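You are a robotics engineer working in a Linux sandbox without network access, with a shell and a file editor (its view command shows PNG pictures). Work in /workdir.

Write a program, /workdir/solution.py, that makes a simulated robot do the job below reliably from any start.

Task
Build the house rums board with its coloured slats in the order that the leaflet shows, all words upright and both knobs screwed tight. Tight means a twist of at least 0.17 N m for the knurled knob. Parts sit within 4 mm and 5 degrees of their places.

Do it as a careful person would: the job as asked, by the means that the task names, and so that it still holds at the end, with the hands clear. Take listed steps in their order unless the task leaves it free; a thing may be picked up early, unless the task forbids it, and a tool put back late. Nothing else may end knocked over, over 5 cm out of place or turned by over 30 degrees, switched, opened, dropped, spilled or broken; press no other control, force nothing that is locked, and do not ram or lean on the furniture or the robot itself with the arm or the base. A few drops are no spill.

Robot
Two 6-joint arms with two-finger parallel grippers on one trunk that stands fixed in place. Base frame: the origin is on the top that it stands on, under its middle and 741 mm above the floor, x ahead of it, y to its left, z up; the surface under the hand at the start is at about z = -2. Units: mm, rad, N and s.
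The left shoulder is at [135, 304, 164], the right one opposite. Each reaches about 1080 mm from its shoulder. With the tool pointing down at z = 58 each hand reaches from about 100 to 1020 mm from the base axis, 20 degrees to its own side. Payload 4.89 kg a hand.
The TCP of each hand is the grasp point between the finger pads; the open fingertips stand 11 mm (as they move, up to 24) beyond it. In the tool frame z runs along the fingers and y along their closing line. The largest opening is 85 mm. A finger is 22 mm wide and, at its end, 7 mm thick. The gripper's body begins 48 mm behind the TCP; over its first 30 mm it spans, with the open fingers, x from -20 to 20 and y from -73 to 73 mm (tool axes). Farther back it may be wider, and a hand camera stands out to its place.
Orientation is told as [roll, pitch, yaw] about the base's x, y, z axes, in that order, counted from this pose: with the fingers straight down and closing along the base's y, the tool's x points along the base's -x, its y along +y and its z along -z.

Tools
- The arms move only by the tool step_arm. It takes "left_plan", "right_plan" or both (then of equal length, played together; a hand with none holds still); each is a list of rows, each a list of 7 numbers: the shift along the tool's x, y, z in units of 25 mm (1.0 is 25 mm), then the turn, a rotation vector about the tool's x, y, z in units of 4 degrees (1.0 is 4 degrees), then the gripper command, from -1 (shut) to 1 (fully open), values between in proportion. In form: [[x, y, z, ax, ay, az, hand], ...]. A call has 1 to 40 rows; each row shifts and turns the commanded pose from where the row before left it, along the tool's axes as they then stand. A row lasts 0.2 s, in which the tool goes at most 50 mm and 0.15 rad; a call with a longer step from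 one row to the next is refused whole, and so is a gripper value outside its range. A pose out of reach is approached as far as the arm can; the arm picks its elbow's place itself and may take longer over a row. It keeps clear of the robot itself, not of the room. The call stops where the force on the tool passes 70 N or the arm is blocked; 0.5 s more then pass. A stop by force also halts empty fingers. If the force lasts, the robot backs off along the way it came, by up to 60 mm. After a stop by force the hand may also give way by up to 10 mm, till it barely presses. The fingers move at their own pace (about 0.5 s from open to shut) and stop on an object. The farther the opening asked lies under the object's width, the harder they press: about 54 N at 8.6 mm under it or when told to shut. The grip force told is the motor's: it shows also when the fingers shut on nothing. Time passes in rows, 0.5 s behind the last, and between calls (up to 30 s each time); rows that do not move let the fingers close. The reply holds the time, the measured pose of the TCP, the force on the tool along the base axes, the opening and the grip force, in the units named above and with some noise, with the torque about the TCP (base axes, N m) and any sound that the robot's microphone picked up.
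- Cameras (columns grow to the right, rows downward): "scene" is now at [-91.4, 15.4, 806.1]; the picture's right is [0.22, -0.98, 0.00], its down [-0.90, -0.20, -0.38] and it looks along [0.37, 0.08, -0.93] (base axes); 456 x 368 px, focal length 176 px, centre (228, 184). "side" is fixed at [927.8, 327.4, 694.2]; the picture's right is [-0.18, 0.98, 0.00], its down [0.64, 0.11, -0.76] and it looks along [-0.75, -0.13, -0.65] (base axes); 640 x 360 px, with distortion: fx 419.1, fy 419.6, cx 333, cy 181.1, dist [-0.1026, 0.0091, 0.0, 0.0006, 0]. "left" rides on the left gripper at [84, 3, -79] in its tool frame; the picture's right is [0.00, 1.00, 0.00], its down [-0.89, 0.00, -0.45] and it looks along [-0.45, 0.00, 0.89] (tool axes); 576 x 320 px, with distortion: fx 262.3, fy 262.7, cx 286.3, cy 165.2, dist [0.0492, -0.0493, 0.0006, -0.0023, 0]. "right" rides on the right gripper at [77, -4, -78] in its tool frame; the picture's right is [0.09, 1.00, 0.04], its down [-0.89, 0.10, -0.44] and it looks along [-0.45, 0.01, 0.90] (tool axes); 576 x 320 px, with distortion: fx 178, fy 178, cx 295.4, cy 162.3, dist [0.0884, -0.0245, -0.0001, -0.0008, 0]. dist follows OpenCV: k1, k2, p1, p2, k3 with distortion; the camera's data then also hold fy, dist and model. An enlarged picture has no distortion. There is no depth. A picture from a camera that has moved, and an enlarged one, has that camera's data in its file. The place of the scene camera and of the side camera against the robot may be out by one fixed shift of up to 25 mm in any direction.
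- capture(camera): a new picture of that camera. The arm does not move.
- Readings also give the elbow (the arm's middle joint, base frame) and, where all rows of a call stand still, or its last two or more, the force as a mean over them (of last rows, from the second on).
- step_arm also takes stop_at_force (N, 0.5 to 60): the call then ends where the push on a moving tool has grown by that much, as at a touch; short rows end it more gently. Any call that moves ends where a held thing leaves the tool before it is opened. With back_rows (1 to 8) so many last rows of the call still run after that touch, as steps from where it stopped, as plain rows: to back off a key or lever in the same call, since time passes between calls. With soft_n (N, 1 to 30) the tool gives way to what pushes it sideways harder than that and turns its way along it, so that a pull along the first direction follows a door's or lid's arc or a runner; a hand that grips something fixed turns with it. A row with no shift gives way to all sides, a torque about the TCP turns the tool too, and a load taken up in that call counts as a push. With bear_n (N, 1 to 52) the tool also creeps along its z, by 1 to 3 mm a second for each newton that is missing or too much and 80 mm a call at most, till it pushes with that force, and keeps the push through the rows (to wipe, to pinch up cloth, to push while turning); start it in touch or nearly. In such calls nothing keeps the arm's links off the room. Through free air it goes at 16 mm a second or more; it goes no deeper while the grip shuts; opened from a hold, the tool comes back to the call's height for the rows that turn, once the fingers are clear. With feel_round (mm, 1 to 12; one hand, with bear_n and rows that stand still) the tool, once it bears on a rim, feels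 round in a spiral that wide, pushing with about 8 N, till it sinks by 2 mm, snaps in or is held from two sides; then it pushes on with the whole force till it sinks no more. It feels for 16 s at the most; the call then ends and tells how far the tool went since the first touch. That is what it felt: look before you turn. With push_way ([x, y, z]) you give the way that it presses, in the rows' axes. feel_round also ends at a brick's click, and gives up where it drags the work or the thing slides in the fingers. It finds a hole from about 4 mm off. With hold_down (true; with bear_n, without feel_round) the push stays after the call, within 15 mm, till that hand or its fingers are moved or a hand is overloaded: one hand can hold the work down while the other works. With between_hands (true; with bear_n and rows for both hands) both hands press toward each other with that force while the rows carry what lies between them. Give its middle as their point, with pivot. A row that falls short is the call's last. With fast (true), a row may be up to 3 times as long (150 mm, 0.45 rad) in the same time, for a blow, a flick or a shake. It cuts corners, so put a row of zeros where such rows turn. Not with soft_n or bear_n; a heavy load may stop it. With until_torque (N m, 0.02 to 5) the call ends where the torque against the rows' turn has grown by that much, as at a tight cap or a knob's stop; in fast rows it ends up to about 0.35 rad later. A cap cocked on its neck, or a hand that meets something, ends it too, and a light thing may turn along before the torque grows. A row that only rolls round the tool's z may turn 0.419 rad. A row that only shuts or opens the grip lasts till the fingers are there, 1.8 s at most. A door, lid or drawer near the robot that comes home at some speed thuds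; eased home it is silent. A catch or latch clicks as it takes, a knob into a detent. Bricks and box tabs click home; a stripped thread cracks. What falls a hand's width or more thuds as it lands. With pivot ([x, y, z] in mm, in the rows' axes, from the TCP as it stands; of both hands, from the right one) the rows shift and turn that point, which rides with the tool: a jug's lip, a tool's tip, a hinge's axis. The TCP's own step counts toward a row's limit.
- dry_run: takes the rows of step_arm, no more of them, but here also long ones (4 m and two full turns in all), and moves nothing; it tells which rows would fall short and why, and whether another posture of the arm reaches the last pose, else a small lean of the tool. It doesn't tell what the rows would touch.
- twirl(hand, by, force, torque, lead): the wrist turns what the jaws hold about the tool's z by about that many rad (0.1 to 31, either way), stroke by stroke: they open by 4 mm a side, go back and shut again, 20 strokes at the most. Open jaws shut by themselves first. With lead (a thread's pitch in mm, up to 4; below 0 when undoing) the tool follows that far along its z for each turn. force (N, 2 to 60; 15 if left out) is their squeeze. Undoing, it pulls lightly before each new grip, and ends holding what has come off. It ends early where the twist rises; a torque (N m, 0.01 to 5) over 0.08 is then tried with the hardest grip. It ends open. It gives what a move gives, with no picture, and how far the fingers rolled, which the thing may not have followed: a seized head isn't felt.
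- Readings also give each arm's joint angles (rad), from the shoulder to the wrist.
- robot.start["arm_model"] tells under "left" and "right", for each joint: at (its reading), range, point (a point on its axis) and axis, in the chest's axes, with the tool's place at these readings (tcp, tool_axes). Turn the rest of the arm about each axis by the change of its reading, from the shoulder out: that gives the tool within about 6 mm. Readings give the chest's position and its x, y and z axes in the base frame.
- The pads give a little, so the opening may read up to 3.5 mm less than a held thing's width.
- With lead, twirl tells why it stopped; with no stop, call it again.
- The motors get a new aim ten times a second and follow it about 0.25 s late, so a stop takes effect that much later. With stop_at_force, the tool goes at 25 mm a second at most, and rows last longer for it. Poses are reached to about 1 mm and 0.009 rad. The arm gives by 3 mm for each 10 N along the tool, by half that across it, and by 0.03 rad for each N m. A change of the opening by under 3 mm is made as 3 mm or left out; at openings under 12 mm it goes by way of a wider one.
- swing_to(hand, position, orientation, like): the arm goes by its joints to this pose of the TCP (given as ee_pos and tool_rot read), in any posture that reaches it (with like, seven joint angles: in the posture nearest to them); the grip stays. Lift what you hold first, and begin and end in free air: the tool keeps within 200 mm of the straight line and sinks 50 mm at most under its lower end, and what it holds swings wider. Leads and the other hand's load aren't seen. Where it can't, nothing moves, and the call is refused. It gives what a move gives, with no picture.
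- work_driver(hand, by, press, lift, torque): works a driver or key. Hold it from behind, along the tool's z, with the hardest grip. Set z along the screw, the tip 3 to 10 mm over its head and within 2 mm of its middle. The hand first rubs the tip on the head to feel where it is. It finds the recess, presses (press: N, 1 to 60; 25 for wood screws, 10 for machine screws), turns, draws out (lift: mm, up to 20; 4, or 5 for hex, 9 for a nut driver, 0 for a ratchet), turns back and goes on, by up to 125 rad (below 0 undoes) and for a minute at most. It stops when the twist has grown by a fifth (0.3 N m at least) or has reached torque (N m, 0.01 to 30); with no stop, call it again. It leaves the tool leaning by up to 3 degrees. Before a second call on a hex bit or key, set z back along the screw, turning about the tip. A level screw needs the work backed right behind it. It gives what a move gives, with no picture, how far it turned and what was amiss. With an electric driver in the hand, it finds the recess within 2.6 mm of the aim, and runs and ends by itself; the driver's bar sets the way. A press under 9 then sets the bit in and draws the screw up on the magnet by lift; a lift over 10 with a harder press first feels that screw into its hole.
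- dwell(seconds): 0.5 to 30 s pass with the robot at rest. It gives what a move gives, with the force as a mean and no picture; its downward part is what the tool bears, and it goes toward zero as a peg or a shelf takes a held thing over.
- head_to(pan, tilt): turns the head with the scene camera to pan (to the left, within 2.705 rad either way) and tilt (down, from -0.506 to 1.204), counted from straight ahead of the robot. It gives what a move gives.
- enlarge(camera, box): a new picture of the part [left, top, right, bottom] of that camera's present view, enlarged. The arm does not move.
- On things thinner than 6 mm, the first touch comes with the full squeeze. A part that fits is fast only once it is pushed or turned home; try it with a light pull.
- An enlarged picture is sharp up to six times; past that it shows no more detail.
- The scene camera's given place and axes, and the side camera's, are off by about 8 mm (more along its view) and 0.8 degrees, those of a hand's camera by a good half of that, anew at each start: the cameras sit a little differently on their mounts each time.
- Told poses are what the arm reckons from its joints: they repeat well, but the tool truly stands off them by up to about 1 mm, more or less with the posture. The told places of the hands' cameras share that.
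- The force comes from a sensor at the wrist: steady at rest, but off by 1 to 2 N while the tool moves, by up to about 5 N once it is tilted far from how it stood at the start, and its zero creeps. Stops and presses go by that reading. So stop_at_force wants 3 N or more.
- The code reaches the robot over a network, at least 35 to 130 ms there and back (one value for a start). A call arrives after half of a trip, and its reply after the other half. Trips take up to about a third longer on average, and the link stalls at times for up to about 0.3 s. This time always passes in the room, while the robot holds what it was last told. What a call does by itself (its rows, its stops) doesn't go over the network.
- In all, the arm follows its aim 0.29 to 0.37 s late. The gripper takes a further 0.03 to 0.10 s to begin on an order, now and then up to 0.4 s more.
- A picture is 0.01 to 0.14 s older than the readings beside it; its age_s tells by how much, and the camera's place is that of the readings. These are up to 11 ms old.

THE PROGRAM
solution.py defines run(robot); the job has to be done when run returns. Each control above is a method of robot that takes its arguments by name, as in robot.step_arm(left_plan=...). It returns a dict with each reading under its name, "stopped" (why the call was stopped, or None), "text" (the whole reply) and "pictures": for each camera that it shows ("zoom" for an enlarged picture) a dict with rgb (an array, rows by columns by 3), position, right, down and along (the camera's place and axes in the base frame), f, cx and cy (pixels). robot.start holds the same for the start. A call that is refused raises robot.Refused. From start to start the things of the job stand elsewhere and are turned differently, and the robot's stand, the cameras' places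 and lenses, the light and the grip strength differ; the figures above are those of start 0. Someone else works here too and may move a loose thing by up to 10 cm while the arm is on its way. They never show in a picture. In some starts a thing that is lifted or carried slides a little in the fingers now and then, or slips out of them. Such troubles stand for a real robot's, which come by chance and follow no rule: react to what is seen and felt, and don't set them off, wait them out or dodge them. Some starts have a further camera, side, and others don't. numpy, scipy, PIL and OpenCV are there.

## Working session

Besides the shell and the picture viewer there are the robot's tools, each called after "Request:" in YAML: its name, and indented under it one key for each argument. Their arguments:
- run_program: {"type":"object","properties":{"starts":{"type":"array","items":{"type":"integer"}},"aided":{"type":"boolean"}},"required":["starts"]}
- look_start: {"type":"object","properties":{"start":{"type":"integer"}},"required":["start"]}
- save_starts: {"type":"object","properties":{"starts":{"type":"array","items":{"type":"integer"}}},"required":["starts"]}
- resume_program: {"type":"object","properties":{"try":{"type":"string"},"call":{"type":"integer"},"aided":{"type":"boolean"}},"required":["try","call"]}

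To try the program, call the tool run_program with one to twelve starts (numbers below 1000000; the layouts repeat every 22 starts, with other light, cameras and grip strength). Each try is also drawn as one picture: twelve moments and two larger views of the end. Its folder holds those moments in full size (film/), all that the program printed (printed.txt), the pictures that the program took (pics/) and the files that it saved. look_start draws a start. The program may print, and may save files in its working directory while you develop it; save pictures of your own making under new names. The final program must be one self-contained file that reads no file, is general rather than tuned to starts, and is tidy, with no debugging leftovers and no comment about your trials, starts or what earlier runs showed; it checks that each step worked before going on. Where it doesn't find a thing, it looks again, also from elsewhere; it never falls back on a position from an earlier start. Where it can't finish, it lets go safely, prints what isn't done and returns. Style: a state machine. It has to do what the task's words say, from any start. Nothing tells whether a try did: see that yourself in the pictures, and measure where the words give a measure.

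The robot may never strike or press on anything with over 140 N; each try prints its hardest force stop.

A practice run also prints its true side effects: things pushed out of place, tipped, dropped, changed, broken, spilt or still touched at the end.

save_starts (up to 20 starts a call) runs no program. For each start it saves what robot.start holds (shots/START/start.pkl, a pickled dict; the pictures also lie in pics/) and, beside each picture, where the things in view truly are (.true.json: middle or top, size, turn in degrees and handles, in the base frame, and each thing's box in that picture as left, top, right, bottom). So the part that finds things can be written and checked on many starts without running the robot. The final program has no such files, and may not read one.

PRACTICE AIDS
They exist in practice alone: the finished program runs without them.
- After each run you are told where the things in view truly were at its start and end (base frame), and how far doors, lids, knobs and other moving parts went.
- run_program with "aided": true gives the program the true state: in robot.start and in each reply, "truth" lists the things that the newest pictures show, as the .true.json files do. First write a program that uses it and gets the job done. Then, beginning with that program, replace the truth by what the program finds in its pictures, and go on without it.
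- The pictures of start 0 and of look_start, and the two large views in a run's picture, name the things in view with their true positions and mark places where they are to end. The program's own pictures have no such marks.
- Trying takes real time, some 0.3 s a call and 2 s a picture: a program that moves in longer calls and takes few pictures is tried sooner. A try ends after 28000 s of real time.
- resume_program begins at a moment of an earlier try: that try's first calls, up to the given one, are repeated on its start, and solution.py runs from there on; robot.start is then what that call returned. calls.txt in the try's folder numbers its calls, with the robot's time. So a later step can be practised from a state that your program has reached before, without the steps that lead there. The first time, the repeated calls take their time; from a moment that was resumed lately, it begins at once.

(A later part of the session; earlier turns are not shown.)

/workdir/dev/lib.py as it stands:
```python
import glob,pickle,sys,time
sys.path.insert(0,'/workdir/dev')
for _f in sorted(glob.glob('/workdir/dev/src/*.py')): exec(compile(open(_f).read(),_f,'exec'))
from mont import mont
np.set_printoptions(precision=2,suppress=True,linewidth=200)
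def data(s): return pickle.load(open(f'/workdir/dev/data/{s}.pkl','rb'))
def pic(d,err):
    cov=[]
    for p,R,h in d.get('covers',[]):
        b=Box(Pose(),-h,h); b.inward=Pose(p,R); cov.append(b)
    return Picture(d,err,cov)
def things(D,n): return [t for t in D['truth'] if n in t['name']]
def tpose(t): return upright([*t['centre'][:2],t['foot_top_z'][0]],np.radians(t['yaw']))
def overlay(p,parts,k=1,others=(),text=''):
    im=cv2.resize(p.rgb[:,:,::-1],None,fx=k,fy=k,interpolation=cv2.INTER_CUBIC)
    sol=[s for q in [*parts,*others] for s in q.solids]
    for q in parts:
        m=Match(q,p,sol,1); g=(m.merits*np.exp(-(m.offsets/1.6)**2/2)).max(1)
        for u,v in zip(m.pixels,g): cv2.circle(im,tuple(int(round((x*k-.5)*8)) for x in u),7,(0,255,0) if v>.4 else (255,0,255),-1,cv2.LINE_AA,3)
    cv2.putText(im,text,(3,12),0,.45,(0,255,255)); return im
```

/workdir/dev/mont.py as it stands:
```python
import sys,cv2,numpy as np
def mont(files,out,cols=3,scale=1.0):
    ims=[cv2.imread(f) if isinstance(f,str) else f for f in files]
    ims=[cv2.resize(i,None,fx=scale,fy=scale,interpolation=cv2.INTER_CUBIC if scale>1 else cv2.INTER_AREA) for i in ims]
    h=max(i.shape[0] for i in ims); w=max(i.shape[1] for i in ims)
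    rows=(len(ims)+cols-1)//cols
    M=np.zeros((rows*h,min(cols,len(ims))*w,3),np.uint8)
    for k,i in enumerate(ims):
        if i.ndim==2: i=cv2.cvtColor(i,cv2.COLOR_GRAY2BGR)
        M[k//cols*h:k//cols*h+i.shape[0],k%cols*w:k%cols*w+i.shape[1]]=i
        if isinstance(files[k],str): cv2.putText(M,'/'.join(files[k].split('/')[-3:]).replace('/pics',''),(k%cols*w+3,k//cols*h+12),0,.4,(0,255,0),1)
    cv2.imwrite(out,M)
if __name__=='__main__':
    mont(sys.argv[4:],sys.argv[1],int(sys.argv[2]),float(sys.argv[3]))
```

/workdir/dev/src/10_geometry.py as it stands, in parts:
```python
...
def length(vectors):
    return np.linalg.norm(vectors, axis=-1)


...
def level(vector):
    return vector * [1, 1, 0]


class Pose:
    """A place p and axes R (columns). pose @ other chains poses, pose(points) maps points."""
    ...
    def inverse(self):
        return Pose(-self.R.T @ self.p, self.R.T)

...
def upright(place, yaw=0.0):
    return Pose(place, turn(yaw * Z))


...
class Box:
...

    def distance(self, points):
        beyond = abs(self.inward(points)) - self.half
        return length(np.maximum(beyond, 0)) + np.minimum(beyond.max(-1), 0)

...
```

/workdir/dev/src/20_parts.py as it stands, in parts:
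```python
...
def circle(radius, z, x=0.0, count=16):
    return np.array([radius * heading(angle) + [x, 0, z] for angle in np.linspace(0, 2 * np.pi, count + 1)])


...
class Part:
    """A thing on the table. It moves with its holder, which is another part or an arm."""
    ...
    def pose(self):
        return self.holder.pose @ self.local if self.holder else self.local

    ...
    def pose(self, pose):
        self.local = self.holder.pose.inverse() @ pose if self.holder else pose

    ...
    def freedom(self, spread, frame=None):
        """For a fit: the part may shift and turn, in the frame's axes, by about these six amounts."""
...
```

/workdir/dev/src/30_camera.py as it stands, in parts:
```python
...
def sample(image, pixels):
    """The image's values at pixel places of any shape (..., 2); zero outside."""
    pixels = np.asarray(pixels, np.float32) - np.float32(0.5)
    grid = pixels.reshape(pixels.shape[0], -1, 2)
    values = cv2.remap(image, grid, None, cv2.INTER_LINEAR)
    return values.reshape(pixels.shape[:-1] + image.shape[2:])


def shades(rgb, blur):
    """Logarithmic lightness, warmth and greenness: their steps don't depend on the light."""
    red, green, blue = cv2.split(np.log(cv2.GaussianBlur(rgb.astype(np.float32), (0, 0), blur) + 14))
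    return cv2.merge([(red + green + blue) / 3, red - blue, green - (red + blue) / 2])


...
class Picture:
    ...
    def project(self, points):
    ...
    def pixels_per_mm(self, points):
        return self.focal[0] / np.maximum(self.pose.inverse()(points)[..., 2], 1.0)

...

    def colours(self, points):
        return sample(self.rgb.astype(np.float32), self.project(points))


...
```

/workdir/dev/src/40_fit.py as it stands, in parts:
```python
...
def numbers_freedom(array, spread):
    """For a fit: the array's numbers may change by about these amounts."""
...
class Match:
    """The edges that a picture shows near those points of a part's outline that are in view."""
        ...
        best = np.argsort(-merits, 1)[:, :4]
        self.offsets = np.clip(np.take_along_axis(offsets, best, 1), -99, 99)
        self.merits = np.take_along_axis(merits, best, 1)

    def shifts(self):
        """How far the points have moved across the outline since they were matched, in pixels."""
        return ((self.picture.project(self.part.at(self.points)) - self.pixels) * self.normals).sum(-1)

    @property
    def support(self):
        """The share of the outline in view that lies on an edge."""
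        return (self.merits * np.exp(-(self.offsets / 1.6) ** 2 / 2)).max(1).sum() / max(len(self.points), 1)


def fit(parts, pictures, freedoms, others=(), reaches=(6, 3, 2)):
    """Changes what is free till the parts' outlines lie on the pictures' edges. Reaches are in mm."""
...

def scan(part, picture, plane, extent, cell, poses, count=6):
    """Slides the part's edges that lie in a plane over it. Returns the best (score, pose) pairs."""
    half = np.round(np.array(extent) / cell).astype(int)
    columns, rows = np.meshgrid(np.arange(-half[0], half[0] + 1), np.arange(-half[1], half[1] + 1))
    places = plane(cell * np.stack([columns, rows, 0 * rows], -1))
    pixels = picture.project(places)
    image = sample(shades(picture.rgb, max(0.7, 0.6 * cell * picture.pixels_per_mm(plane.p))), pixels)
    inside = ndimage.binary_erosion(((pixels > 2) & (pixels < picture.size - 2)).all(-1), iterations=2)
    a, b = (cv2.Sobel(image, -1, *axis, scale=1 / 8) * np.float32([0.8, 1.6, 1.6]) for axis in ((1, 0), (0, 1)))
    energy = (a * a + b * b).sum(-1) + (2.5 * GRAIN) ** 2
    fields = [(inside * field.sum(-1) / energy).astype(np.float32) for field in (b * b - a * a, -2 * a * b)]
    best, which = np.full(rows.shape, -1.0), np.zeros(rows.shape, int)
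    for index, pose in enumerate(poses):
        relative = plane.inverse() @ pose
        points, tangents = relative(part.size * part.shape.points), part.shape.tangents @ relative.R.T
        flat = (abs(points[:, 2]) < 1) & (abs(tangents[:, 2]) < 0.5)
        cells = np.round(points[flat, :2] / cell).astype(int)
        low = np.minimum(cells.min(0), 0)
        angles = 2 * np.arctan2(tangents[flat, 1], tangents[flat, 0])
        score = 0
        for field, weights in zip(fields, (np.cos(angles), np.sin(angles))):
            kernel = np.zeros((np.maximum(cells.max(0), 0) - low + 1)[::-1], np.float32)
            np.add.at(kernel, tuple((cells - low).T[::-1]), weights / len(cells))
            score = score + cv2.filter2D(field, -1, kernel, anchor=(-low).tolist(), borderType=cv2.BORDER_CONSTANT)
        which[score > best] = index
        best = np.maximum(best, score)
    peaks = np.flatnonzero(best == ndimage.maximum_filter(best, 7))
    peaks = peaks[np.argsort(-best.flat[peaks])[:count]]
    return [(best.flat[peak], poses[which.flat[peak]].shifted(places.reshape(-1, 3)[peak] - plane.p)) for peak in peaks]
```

View /workdir/dev/m.png

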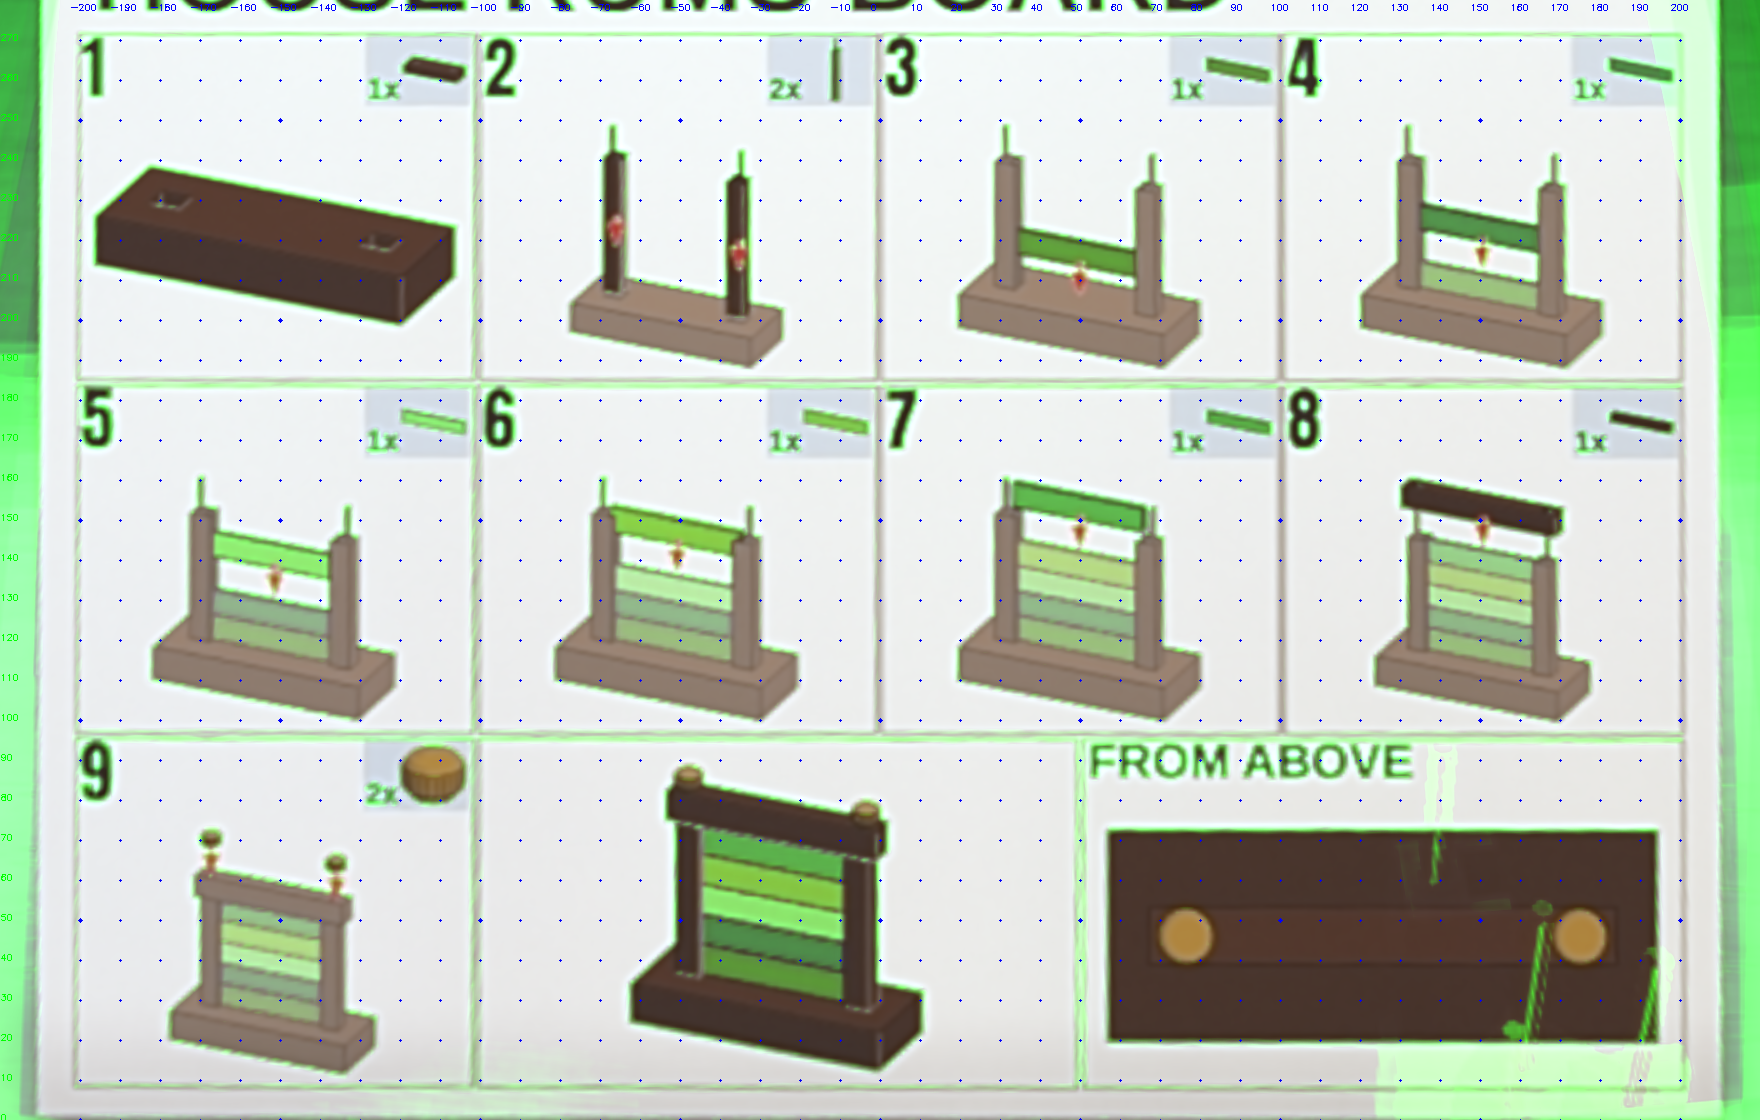

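```bash
cd /workdir/dev && cat > src/50_bench.py <<'E'
# ------------------------------------------------------------------------------ the table's map

WORK_MIDDLE, WORK_EXTENT = np.array([300.0, 0.0, 0.0]), (420, 620)
ON_TABLE = (6, 6, 0, 0, 0, 0.06)     # how a thing that stands on the table may differ from a guess
LEAST_SUPPORT = 0.5

# Where the leaflet draws the slats, from the lowest up: in steps 3 to 7, and in the finished board.
SLATS_IN_STEPS = [(49.5, 216.8, 0), (150.5, 222.8, 0), (-151.5, 141.3, 0), (-51, 147.5, 0), (50, 153.5, 0)]
SLATS_IN_RESULT = [(-26.5, 36 + 7.7 * row, 0) for row in range(5)]


def shade_at(picture, points):
    return np.median(sample(shades(picture.rgb, 0.6), picture.project(points)), 0)


def pair_colours(wanted, offered):
    """For each wanted shade the index of the offered one like it, whatever the light on the two sets."""
    sets = [(np.array(own) - np.mean(own, 0)) * (0.7, 0.7, 1) for own in (wanted, offered)]
    wanted, offered = (own / np.sqrt((own ** 2).sum(1).mean()) for own in sets)
    return linear_sum_assignment(((wanted[:, None] - offered) ** 2).sum(-1))[1].tolist()


class Bench:
    """What is known of the table and the things on it."""

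    def __init__(self):
        self.size, self.table = np.ones(1), 0.0
        self.leaflet = Part("leaflet", LEAFLET, np.ones(1))
        self.foot, self.rail = Part("foot", FOOT, self.size), Part("rail", RAIL, self.size)
        self.slat_block = Part("slat block", SLAT_BLOCK, self.size)
        self.post_block = Part("post block", POST_BLOCK, self.size)
        self.slats = [Part("slat", SLAT, self.size, holder=self.slat_block) for _ in range(5)]
        self.posts = [Part("post", POST, self.size, holder=self.post_block) for _ in range(2)]
        self.knobs = [Part("knob", KNOB, self.size) for _ in range(2)]
        self.parts = [self.leaflet, self.foot, self.slat_block, self.post_block, self.rail,
                      *self.slats, *self.posts, *self.knobs]
        self.missing = []

    def forget(self):
        """Starts from a packed kit whose things are still to be found."""
        for index, slat in enumerate(self.slats):
            slat.local = Pose(self.size * (0, (index - 2) * SLOT_PITCH, SLOT_FLOOR))
        for index, post in enumerate(self.posts):
            post.local = Pose(self.size * (0, (index - 0.5) * POST_PITCH, SOCKET_FLOOR))
        self.missing = [part for part in self.parts if not part.holder]

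    def with_riders(self, part):
        return [part, *(rider for rider in self.parts if rider.holder is part)]

    def known(self, but=()):
        return [part for part in self.parts if not (part in self.missing or part.holder in self.missing or part in but)]

    def solids(self, but=()):
        return [solid for part in self.known(but) for solid in part.solids]

    def support(self, parts, picture):
        """How well the picture bears out that the parts are where they are thought to be, from 0 to 1."""
        solids = self.solids(parts) + [solid for part in parts for solid in part.solids]
        matches = [Match(part, picture, solids, 0) for part in parts]
        return np.mean([match.support * min(1, match.share_seen / 0.3) for match in matches])

    def refine(self, part, pictures, spread=ON_TABLE, reaches=(6, 3, 2), also=()):
        """Fits a part with all that rides on it. Returns the support of the last picture."""
        group = self.with_riders(part)
        fit(group, pictures, [part.freedom(spread), *also], self.known(), reaches)
        return self.support(group, pictures[-1])

    def stands_out(self, part, picture):
        """How far the part's hue differs from that of the table round it."""
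        inside = part.middle + 0.5 * (part.corners - part.middle)
        around = level(part.middle) + circle(length(part.corners[0] - part.middle) + 20, self.table, count=24)
        return length((shade_at(picture, inside) - shade_at(picture, around))[1:])

    def search(self, part, picture, middle=WORK_MIDDLE, extent=WORK_EXTENT):
        """Sets a loose part to its best place in a region of the table. Returns its support there."""
        former = part.pose
        others = self.solids(self.with_riders(part))
        yaws = [0] if part.shape is KNOB else np.radians(np.arange(0, 180, 2.5))
        poses = [upright(level(middle) + self.table * Z, yaw) for yaw in yaws]
        plane = Pose(poses[0].p + part.size * part.shape.blocks[0, 1, 2] * Z)
        best = (0, former)
        for _, part.pose in scan(part, picture, plane, extent, 1.5 if part.shape is KNOB else 2.5, poses, others):
            support = self.refine(part, [picture])
            free = all(solid.distance(part.middle) > 0 for solid in others)
            if support > best[0] and free and self.stands_out(part, picture) > 0.1:
                best = (support, part.pose)
        support, part.pose = best
        return support

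    def find(self, part, picture, *region):
        former = part.pose
        if self.search(part, picture, *region) < LEAST_SUPPORT:
            part.pose = former
            return False
        self.missing = [other for other in self.missing if other is not part]
        return True

    def find_size(self, picture):
        """Sets the kit's size to what the foot seems to have in the picture."""
        tries = []
        for self.size[:] in (0.93, 1.0, 1.07):
            self.search(self.foot, picture)
            support = self.refine(self.foot, [picture], reaches=(10, 6, 3), also=[numbers_freedom(self.size, [0.04])])
            tries.append((support, self.size[0]))
        self.size[:] = max(tries)[1]

    def find_leaflet(self, camera):
        """Returns a close-up of the leaflet, or None."""
        leaflet, view = self.leaflet, camera.capture()
        planes = [upright((x, 0, self.table), yaw) @ SHEET
                  for x in range(340, 860, 35) for yaw in np.radians(range(-130, -49, 8))]
        hits = [hit for plane in planes for hit in scan(leaflet, view, plane @ Pose(150 * Y), (750, 400), 7, [plane])]
        leaflet.pose = max(hits, key=lambda hit: hit[0])[1]
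        fit([leaflet], [view], [leaflet.freedom((20, 20, 20, 0, 0, 0.08))], reaches=(20, 12, 8))
        view = camera.close_up(leaflet.corners)
        fit([leaflet], [view], [leaflet.freedom((10, 10, 10, 0.03, 0.03, 0.04))], reaches=(8, 5, 3))
        if Match(leaflet, view, [], 0).support < 0.7:
            return None
        eye = view.pose.p
        stretch = (eye[2] - self.table) / (eye[2] - leaflet.pose.p[2])      # it stands on the table
        leaflet.pose = Pose(eye + stretch * (leaflet.pose.p - eye), leaflet.pose.R)
        leaflet.size *= stretch
        self.missing = [other for other in self.missing if other is not leaflet]
        return view

    def drawn_shades(self, picture, places):
        stroke = np.linspace((-10, 1.9, 0), (10, -1.9, 0), 15)
        return [shade_at(picture, self.leaflet.at(stroke + place)) for place in places]

    def slat_shades(self, picture):
        ridge = np.linspace((-70, 0, SLAT_HEIGHT), (70, 0, SLAT_HEIGHT), 41)
        return [shade_at(picture, slat.at(ridge)) for slat in self.slats]


E
python3 - <<'E'
f='src/40_fit.py'; s=open(f).read()
s=s.replace("def scan(part, picture, plane, extent, cell, poses, count=6):","def scan(part, picture, plane, extent, cell, poses, solids=()):")
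s=s.replace("""    pixels = picture.project(places)
    image = sample(shades(picture.rgb, max(0.7, 0.6 * cell * picture.pixels_per_mm(plane.p))), pixels)
    inside = ndimage.binary_erosion(((pixels > 2) & (pixels < picture.size - 2)).all(-1), iterations=2)
""","""    pixels = picture.project(places)
    image = sample(shades(picture.rgb, np.clip(0.6 * cell * picture.pixels_per_mm(plane.p), 0.7, 9)), pixels)
    open_view = np.ones(picture.rgb.shape[:2], np.float32)
    for solid in itertools.chain(picture.covers, solids):
        if picture.pose.inverse()(solid.corners)[:, 2].min() > 5:
            cv2.fillConvexPoly(open_view, cv2.convexHull(picture.project(solid.corners).astype(np.int32)), 0)
    inside = ndimage.binary_erosion(sample(open_view, pixels) > 0.99, iterations=2)
""").replace("[:count]]","[:6]]")
open(f,'w').write(s)
f='src/10_geometry.py'; s=open(f).read()
s=s.replace('''    def distance(self, points):''','''    @property
    def corners(self):
        return self.inward.inverse()(self.half * list(itertools.product((-1, 1), repeat=3)))

    def distance(self, points):''')
open(f,'w').write(s)
E
cat > t_survey.py <<'E'
from lib import *
ims=[]
class Cam:
    def __init__(s,D,e): s.D,s.e=D,e
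    def capture(s): return pic(s.D['wide'],s.e)
    def close_up(s,*a): return pic(s.D['leaflet'],s.e)
for s in map(int,sys.argv[1:]):
    D=data(s); err=np.zeros(6); t0=time.time(); B=Bench(); B.forget(); L=B.find_leaflet(Cam(D,err)); M=pic(D['mosaic'],err)
    B.find_size(M); B.forget(); B.missing.remove(B.leaflet); out=[]; off=None
    for q in list(B.missing):
        ok=B.find(q,M); ts=things(D,q.name)
        d=min([level(q.pose.p-t['centre']-(0 if off is None else off)) for t in ts] or [np.zeros(3)],key=length)
        if off is None: off=d
        out.append('%s %.2f %.2f %2.0f'%(q.name[:2] if ok else '!!',B.support(B.with_riders(q),M),B.stands_out(q,M),length(d)))
    extra=[]
    for n,sh in(('k',KNOB),('r',RAIL),('s',SLAT),('f',FOOT)): extra.append(B.search(Part(n,sh,B.size),M))
    real=B.slat_shades(M); a,b=(pair_colours(B.drawn_shades(L,p),real) for p in(SLATS_IN_STEPS,SLATS_IN_RESULT))
    names=[min(things(D,' slat'),key=lambda t:length(level(B.slats[i].pose.p-off-t['centre'])))['name'][:3] for i in a]
    print(s,'%.2f'%B.size[0],' | '.join(out),np.array(extra),a==b,*names,'%.0fs'%(time.time()-t0))
    ims.append(overlay(M,B.known(),1,text=str(s)))
    u,v=np.meshgrid(np.arange(-70,20,.5),np.arange(92,8,-.5)); im=L.colours(B.leaflet.at(np.stack([u,v,0*u],-1)))[:,:,::-1]; im=np.clip(im/np.percentile(im,80,(0,1))*330,0,255).astype(np.uint8).copy()
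    for i,n in enumerate(names): cv2.putText(im,n,(0,112-15*i),0,.45,(0,0,0))
    ims[-1]=im
mont(ims,'m.png',11,1)
E
python3 t_survey.py $(seq 0 21)
```

```text
0 0.96 fo 0.90 0.35 13 | !! 0.19 0.00 564 | po 0.74 0.38  4 | ra 0.87 0.19  2 | kn 0.89 0.96  3 | kn 0.84 0.97  2 [0.44 0.49 0.63 0.37] True ban ban ban ban ban 16s
1 0.98 fo 0.82 0.29 34 | sl 0.73 0.54  0 | po 0.79 0.49  2 | ra 0.69 0.32  2 | kn 0.89 0.86  3 | kn 0.81 0.85  4 [0.4 0.4 0.  0. ] True min hib cof ban coc 15s
2 1.01 fo 0.84 0.39 17 | sl 0.73 0.74  4 | po 0.68 0.40  4 | ra 0.77 0.49  4 | kn 0.79 0.91  3 | kn 0.78 0.91  4 [0.49 0.35 0.   0.51] True min hib coc ban cof 16s
3 0.96 fo 0.85 0.21 15 | sl 0.71 0.81  3 | po 0.66 0.26  2 | ra 0.84 0.28  2 | kn 0.87 0.72  2 | kn 0.87 0.70  2 [0.48 0.37 0.   0.  ] True min hib coc ban cof 16s
4 1.02 fo 0.90 0.30 28 | sl 0.78 0.39  4 | po 0.72 0.42  2 | ra 0.58 0.24  1 | kn 0.87 1.01  2 | kn 0.81 0.99  2 [0.39 0.32 0.   0.3 ] True min cof coc ban hib 16s
5 1.03 fo 0.90 0.29 14 | sl 0.77 0.13  3 | po 0.67 0.28  3 | ra 0.88 0.29  4 | kn 0.84 0.80  5 | kn 0.83 0.82  4 [0.41 0.   0.   0.  ] True ban cof coc hib min 16s
6 1.01 fo 0.88 0.27 12 | sl 0.75 0.36  6 | po 0.67 0.44  8 | ra 0.87 0.39  5 | kn 0.82 0.89  6 | kn 0.80 1.01  3 [0.44 0.32 0.   0.  ] True ban cof coc hib min 16s
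7 0.99 fo 0.85 0.42 32 | sl 0.75 0.48  2 | po 0.64 0.42  0 | ra 0.85 0.41  3 | kn 0.90 0.87  3 | kn 0.82 0.76  3 [0.  0.4 0.  0. ] True cof min hib coc ban 16s
8 0.99 fo 0.87 0.44 11 | !! 0.24 0.02 543 | po 0.78 0.24  1 | ra 0.89 0.35  1 | kn 0.85 1.04  1 | kn 0.83 0.99  2 [0.   0.43 0.84 0.35] True min min min min min 16s
9 0.95 fo 0.91 0.22 12 | sl 0.76 0.66  0 | po 0.69 0.40  6 | ra 0.86 0.47  3 | kn 0.89 1.34  6 | kn 0.84 1.28  3 [0.54 0.   0.   0.4 ] True ban cof coc min hib 15s
10 1.02 fo 0.88 0.20 28 | sl 0.77 0.40  2 | po 0.61 0.52  2 | ra 0.86 0.39  2 | kn 0.86 1.07  1 | kn 0.82 0.98  1 [0.39 0.44 0.34 0.  ] True min hib coc ban cof 15s
11 0.98 fo 0.90 0.21 28 | sl 0.57 0.69  0 | po 0.71 0.24  0 | ra 0.89 0.24  5 | kn 0.89 1.07  9 | kn 0.86 1.05  6 [0.42 0.41 0.55 0.4 ] True cof hib coc min ban 15s
12 0.97 fo 0.89 0.37 17 | sl 0.69 0.31  3 | po 0.66 0.32  3 | ra 0.90 0.26  3 | kn 0.80 1.12  2 | kn 0.79 1.18  4 [0.42 0.27 0.49 0.64] True hib min ban coc cof 15s
13 1.05 fo 0.91 0.34  3 | sl 0.79 0.28  0 | po 0.69 0.52  4 | ra 0.86 0.29  2 | kn 0.88 1.09  3 | kn 0.87 1.04  5 [0.38 0.45 0.   0.  ] True hib min ban coc cof 15s
14 0.96 fo 0.82 0.38 14 | sl 0.73 0.46  5 | po 0.75 0.65  5 | ra 0.78 0.42  3 | kn 0.79 1.48  3 | kn 0.79 1.50  4 [0.41 0.42 0.   0.35] True min hib coc ban cof 15s
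15 0.96 fo 0.89 0.28 20 | sl 0.80 0.44  4 | po 0.68 0.57  3 | ra 0.90 0.34  1 | kn 0.91 0.69  1 | kn 0.88 0.66  1 [0 0 0 0] True hib cof coc ban min 15s
16 1.08 fo 0.87 0.38 30 | sl 0.83 0.38  0 | po 0.73 0.48 11 | ra 0.81 0.34  7 | kn 0.85 0.94 10 | kn 0.85 0.96  7 [0.  0.  0.3 0. ] True ban cof coc hib min 15s
17 0.95 fo 0.91 0.32 31 | !! 0.18 0.04 452 | po 0.76 0.47  3 | ra 0.78 0.20  5 | kn 0.94 0.86  4 | kn 0.86 0.84  3 [0.44 0.44 0.72 0.36] False hib hib hib hib hib 15s
18 0.95 fo 0.89 0.63 13 | sl 0.79 0.36  2 | po 0.77 0.46  2 | ra 0.83 0.43  1 | kn 0.89 1.07  1 | kn 0.79 1.23  1 [0.43 0.   0.   0.  ] True min cof coc ban hib 15s
19 1.02 fo 0.88 0.30 33 | sl 0.75 0.38  6 | po 0.66 0.44  4 | ra 0.86 0.40  3 | kn 0.88 1.13  4 | kn 0.81 1.14  6 [0.39 0.   0.   0.  ] True hib min ban coc cof 15s
20 0.97 fo 0.91 0.32 26 | sl 0.57 0.33  0 | po 0.67 0.37  0 | ra 0.83 0.29  2 | kn 0.77 1.34  4 | !! 0.03 0.01 66 [0.41 0.49 0.38 0.43] True min cof coc ban hib 15s
21 0.99 fo 0.86 0.44 31 | sl 0.72 0.57  7 | po 0.64 0.56  3 | ra 0.88 0.43  5 | kn 0.87 0.99  3 | kn 0.79 1.01  2 [0.46 0.   0.   0.52] True hib min ban coc cof 15s
```

View /workdir/dev/m.png

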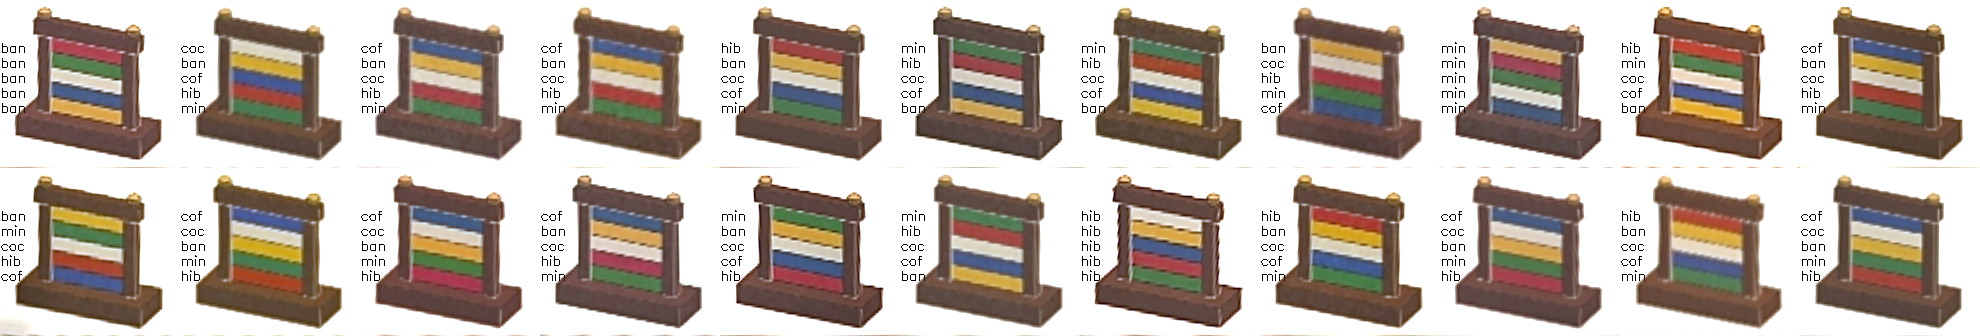

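```bash
cd /workdir/dev && python3 - <<'E'
f='src/50_bench.py'; s=open(f).read()
s=s.replace("""        inside = part.middle + 0.5 * (part.corners - part.middle)
""","""        inside = np.linspace(part.middle, part.corners, 8, endpoint=False).reshape(-1, 3)
""").replace("return length((shade_at(picture, inside) - shade_at(picture, around))[1:])","return np.median(length((picture.shades_at(inside) - picture.shade_of(around))[:, 1:]))")
s=s.replace('''def shade_at(picture, points):
    return np.median(sample(shades(picture.rgb, 0.6), picture.project(points)), 0)


''','').replace("shade_at(picture, ","picture.shade_of(").replace("match.share_seen / 0.3","match.share_seen / 0.5")
s=s.replace("self.stands_out(part, picture) > 0.1:","self.stands_out(part, picture) > (0.35 if part.shape is KNOB else 0.08):")
open(f,'w').write(s)
f='src/30_camera.py'; s=open(f).read()
s=s.replace('''    def colours(self, points):
        return sample(self.rgb.astype(np.float32), self.project(points))
''','''    def shades_at(self, points):
        return sample(shades(self.rgb, 0.6), self.project(points))

    def shade_of(self, points):
        return np.median(self.shades_at(points), 0)
''')
open(f,'w').write(s)
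open('lib.py','a').write("Picture.colours=lambda self,points:sample(self.rgb.astype(np.float32), self.project(points))\n")
E
(python3 t_survey.py 0 8 17 11 20 9 &  python3 t_survey.py 2 3 5 12 21 ; wait); sed -n 1,200p base1.py | head -80; grep -n "twirl" ../runs/00[6-9]_start2/calls.txt | head; grep -h -i -A3 "twist\|rolled" ../runs/00[6-9]_start2/printed.txt | cut -c1-420 | head -20
```

```text
2 1.01 fo 0.84 0.36 17 | sl 0.73 0.42  4 | po 0.68 0.41  4 | ra 0.77 0.50  4 | kn 0.79 0.54  3 | kn 0.78 0.57  4 [0.   0.35 0.   0.51] True min hib coc ban cof 16s
3 0.96 fo 0.85 0.19 15 | sl 0.71 0.27  3 | po 0.66 0.21  2 | ra 0.84 0.28  2 | kn 0.87 0.43  2 | kn 0.87 0.45  2 [0.45 0.39 0.5  0.  ] True min hib coc ban cof 14s
5 1.03 fo 0.90 0.27 14 | sl 0.77 0.34  3 | po 0.67 0.28  3 | ra 0.88 0.25  4 | kn 0.84 0.57  5 | kn 0.83 0.58  4 [0.   0.36 0.   0.  ] True ban cof coc hib min 15s
12 0.97 fo 0.89 0.38 17 | sl 0.69 0.35  3 | po 0.66 0.37  3 | ra 0.90 0.28  3 | kn 0.80 0.73  2 | kn 0.79 0.69  4 [0.42 0.52 0.49 0.4 ] True hib min ban coc cof 15s
21 0.99 fo 0.86 0.46 31 | sl 0.72 0.57  7 | po 0.64 0.57  3 | ra 0.88 0.41  5 | kn 0.87 0.48  3 | kn 0.79 0.61  2 [0.   0.35 0.   0.52] True hib min ban coc cof 15s
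0 0.96 fo 0.90 0.37 13 | sl 0.79 0.47  2 | po 0.74 0.41  4 | ra 0.87 0.20  2 | kn 0.89 0.36  3 | kn 0.84 0.54  2 [0.43 0.51 0.   0.  ] True ban cof coc min hib 15s
8 0.99 fo 0.87 0.41 11 | sl 0.79 0.28  3 | po 0.78 0.24  1 | ra 0.89 0.32  1 | kn 0.85 0.64  1 | kn 0.83 0.64  2 [0.   0.37 0.37 0.35] True cof coc min hib ban 15s
17 0.95 fo 0.91 0.32 31 | sl 0.77 0.49  4 | po 0.76 0.49  3 | ra 0.78 0.26  5 | kn 0.94 0.47  4 | kn 0.86 0.53  3 [0.44 0.31 0.   0.34] True min hib cof ban coc 15s
11 0.98 fo 0.90 0.22 28 | sl 0.57 0.36  0 | po 0.71 0.26  0 | ra 0.89 0.23  5 | kn 0.89 0.36  9 | kn 0.86 0.43  6 [0.42 0.41 0.55 0.4 ] True cof hib coc min ban 15s
20 0.97 fo 0.91 0.31 26 | sl 0.57 0.35  0 | po 0.67 0.32  0 | ra 0.83 0.28  2 | kn 0.77 0.57  4 | !! 0.03 0.01 66 [0.41 0.49 0.38 0.  ] True min cof coc ban hib 15s
9 0.95 fo 0.91 0.26 12 | sl 0.76 0.42  0 | po 0.69 0.41  6 | ra 0.86 0.43  3 | kn 0.89 0.57  6 | kn 0.84 0.68  3 [0.54 0.   0.   0.46] True ban cof coc min hib 14s
import numpy as np, pickle, time
from scipy.spatial.transform import Rotation as Rot
R0=np.diag([-1.,1,-1])
def down(yaw,pitch=0,roll=0): return Rot.from_euler('xyz',[roll,pitch,yaw]).as_matrix()@R0
class B:
    def __init__(s,robot):
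        s.r=robot; s.last=dict(robot.start); s.g={h:(s.last[h+'_width']/42.5-1 if s.last[h+'_gripper_force']<5 else -1) for h in('left','right')}
        s.g={h:float(np.clip(v,-1,1)) for h,v in s.g.items()}
        s.T=robot.start.get('truth'); s.pics=dict(robot.start.get('pictures',{}))
    def pose(s,h): return np.array(s.last[h+'_ee_pos']),Rot.from_euler('xyz',s.last[h+'_tool_rot']).as_matrix()@R0
    def note(s,r,h,tag=''):
        s.last.update(r)
        print(tag,'t',r['time'],h,r[h+'_ee_pos'],r[h+'_tool_rot'],'F',r[h+'_force'],'M',r[h+'_moment'],'w',r[h+'_width'],r[h+'_gripper_force'],[l[:200] for l in r['text'].split('\n') if not l.startswith(('left_','right_','time','chest','head','left joints','right joints'))])
        return r
    def go(s,h,p=None,R=None,w=None,step=40,tag='',still=0,**kw):
        p0,Ra=s.pose(h)
        p=p0 if p is None else np.array(p,float); R=Ra if R is None else R
        if w is not None: s.g[h]=w/42.5-1
        rv=Rot.from_matrix(Ra.T@R).as_rotvec()
        n=int(max(1,np.ceil(np.linalg.norm(p-p0)/step),np.ceil(np.linalg.norm(rv)/.14)))
        rows=[]; Rc=Ra
        for i in range(n):
            rows.append([*(Rc.T@(p-p0)/n/25),*(np.degrees(rv/n)/4),s.g[h]]); Rc=Rc@Rot.from_rotvec(rv/n).as_matrix()
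        rows+=[[0]*6+[s.g[h]]]*still
        return s.note(s.r.step_arm(**{h+'_plan':[[float(x) for x in r] for r in rows]},**kw),h,tag+' goal %s'%p.round(1))
    def grip(s,h,w,n=1,**kw):
        s.g[h]=w/42.5-1
        return s.note(s.r.step_arm(**{h+'_plan':[[0]*6+[s.g[h]]]*n},**kw),h,'grip')
    def cap(s,c):
        r=s.r.capture(camera=c); s.pics[c]=r['pictures'][c]; s.tr=r.get('truth'); return r['pictures'][c]
    def zoom(s,cam,c,half):
        p=s.pics[cam]; d=np.array(c)-p['position']; z=d@p['along']; H,W=p['rgb'].shape[:2]
        u=p['cx']+p['f']*(d@p['right'])/z; v=p['cy']+p['f']*(d@p['down'])/z; h=min(H/2,half*p['f']/z); w=h*W/H
        u=np.clip(u,w,W-w); v=np.clip(v,h,H-h)
        r=s.r.enlarge(camera=cam,box=[float(x) for x in(u-w,v-h,u+w,v+h)]); return r['pictures']['zoom']
    def th(s,n): return [t for t in s.T if n in t['name']]
Z=np.array([0,0,1.])
def cyl(b,h):
    sg=1 if h=='right' else -1; p,R=b.pose(h); d=p[:2]-[60,-420*sg]; r=np.sqrt(d@d-134**2)
    phi=np.arctan2(d[1],d[0])-sg*np.arctan2(134,r); tw=(b.last[h+'_tool_rot'][2]-phi+np.pi)%(2*np.pi)-np.pi
    return np.array([phi,r,p[2],tw])
def uncyl(h,c):
    sg=1 if h=='right' else -1; u=np.array([np.cos(c[0]),np.sin(c[0]),0]); v=np.cross(Z,u)
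    return np.array([60,-420*sg,c[2]])+c[1]*u+sg*134*v, down(c[0]+c[3])
def cgo(b,h,c):
    c0=cyl(b,h); c=np.array(c,float); n=int(max(abs(c-c0)/[.1,30,30,.1]))+1
    p,R=b.pose(h); rows=[]
    for i in range(n):
        p2,R2=uncyl(h,c0+(c-c0)*(i+1)/n); rows.append([*map(float,R.T@(p2-p)/25),*map(float,Rot.from_matrix(R.T@R2).as_rotvec(degrees=True)/4),1.]); p,R=p2,R2
    for k in range(0,n,40): b.note(b.r.step_arm(**{h+'_plan':rows[k:k+40]}),h)
    print(b.last[h+'_joint angles'])
../runs/008_start2/calls.txt:151:151 315.2 s twirl
../runs/008_start2/calls.txt:153:153 376.8 s twirl
../runs/008_start2/calls.txt:170:170 459.7 s twirl
../runs/008_start2/calls.txt:172:172 520.9 s twirl
../runs/009_start2/calls.txt:151:151 315.2 s twirl
../runs/009_start2/calls.txt:153:153 376.8 s twirl
../runs/009_start2/calls.txt:170:170 459.7 s twirl
../runs/009_start2/calls.txt:172:172 520.9 s twirl
../runs/009_start2/calls.txt:174:174 544.9 s twirl
../runs/009_start2/calls.txt:175:175 556.4 s twirl
twirl t 315.2 right [347.7, 102.2, 239.0] [0.0, -0.002, -1.731] F [0.8, -0.2, -0.6] M [0.03, 0.11, -0.01] w 35.6 0.1 ['fingers rolled: 17.628', 'strokes: 7']
twirl t 376.8 right [347.4, 102.3, 236.0] [0.0, 0.0, -1.721] F [0.5, -0.1, -0.7] M [0.01, 0.07, 0.0] w 35.6 0.0 ['fingers rolled: 15.708', 'strokes: 6']
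grip t 378.1 right [347.4, 102.3, 236.0] [0.0, 0.0, -1.721] F [0.5, -0.2, -0.6] M [0.02, 0.07, 0.01] w 45.5 0.1 []
 goal [347.1 102.  295. ] t 381.6 right [347.3, 102.4, 294.9] [-0.002, -0.002, 0.194] F [0.7, 0.0, -0.5] M [0.01, 0.13, -0.01] w 45.5 0.1 []
 goal [539. -55. 297.] t 383.8 right [538.6, -55.5, 296.2] [0.004, 0.002, 0.192] F [0.1, -0.1, -0.4] M [0.02, 0.04, -0.01] w 45.5 0.1 []
--
twirl t 459.7 right [381.5, -71.0, 240.4] [-0.01, 0.019, -2.075] F [0.6, -0.3, -0.5] M [0.05, 0.12, 0.01] w 35.6 0.0 ['fingers rolled: 17.977', 'strokes: 7']
twirl t 520.9 right [380.6, -71.8, 237.5] [0.01, 0.016, -2.073] F [0.7, -0.5, -0.6] M [0.1, 0.1, 0.01] w 35.6 0.0 ['fingers rolled: 15.708', 'strokes: 6']
grip t 522.1 right [380.6, -71.8, 237.5] [0.01, 0.016, -2.073] F [0.7, -0.7, -0.4] M [0.12, 0.11, 0.02] w 44.8 0.0 []
 goal [380.9 -72.  295. ] t 526.3 right [381.3, -72.0, 295.4] [0.005, 0.002, 0.188] F [0.6, -1.1, -0.7] M [0.19, 0.11, -0.01] w 44.8 0.1 []
{'name': 'title rail', 'centre': [364.0, 14.0, 197.0], 'size': [207.0, 25.0, 29.0], 'yaw': -79.0, 'tilt': 0, 'foot_top_z': [182.0, 211.0]}
--
twirl 0.25 t 544.9 right [380.2, -70.9, 236.6] [0.012, -0.005, -0.316] F [0.2, -0.5, -0.9] M [0.09, 0.05, -0.01] w 35.6 0.0 ['fingers rolled: 2.234', 'strokes: 3', 'stopped: the twist at the wrist rose to the torque asked for']
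{'stopped': 'the twist at the wrist rose to the torque asked for', 'time': 544.9, 'fingers rolled': 2.234, 'strokes': 3, 'pictures': {}}
[(-77.0, [-7.0, 34.0]), (-170.0, [212.0, 230.0]), (116.0, [211.0, 230.0])]
twirl 0.25 t 556.4 right [380.3, -71.2, 236.7] [0.009, -0.003, -0.382] F [0.6, -0.5, -0.9] M [0.07, 0.13, -0.01] w 35.6 0.1 ['fingers rolled: 0.017', 'strokes: 2', 'stopped: the twist at the wrist rose to the torque asked for']
{'stopped': 'the twist at the wrist rose to the torque asked for', 'time': 556.4, 'fingers rolled': 0.017, 'strokes': 2, 'pictures': {}}
[(-81.0, [-7.0, 34.0]), (-174.0, [212.0, 230.0]), (112.0, [211.0, 230.0])]
twirl 0.25 t 568.3 right [380.2, -71.3, 236.7] [0.005, -0.002, -0.449] F [0.2, -0.9, -0.6] M [0.14, 0.04, -0.01] w 35.6 0.0 ['fingers rolled: 0.017', 'strokes: 2', 'stopped: the twist at the wrist rose to the torque asked for']
{'stopped': 'the twist at the wrist rose to the torque asked for', 'time': 568.3, 'fingers rolled': 0.017, 'strokes': 2, 'pictures': {}}
```

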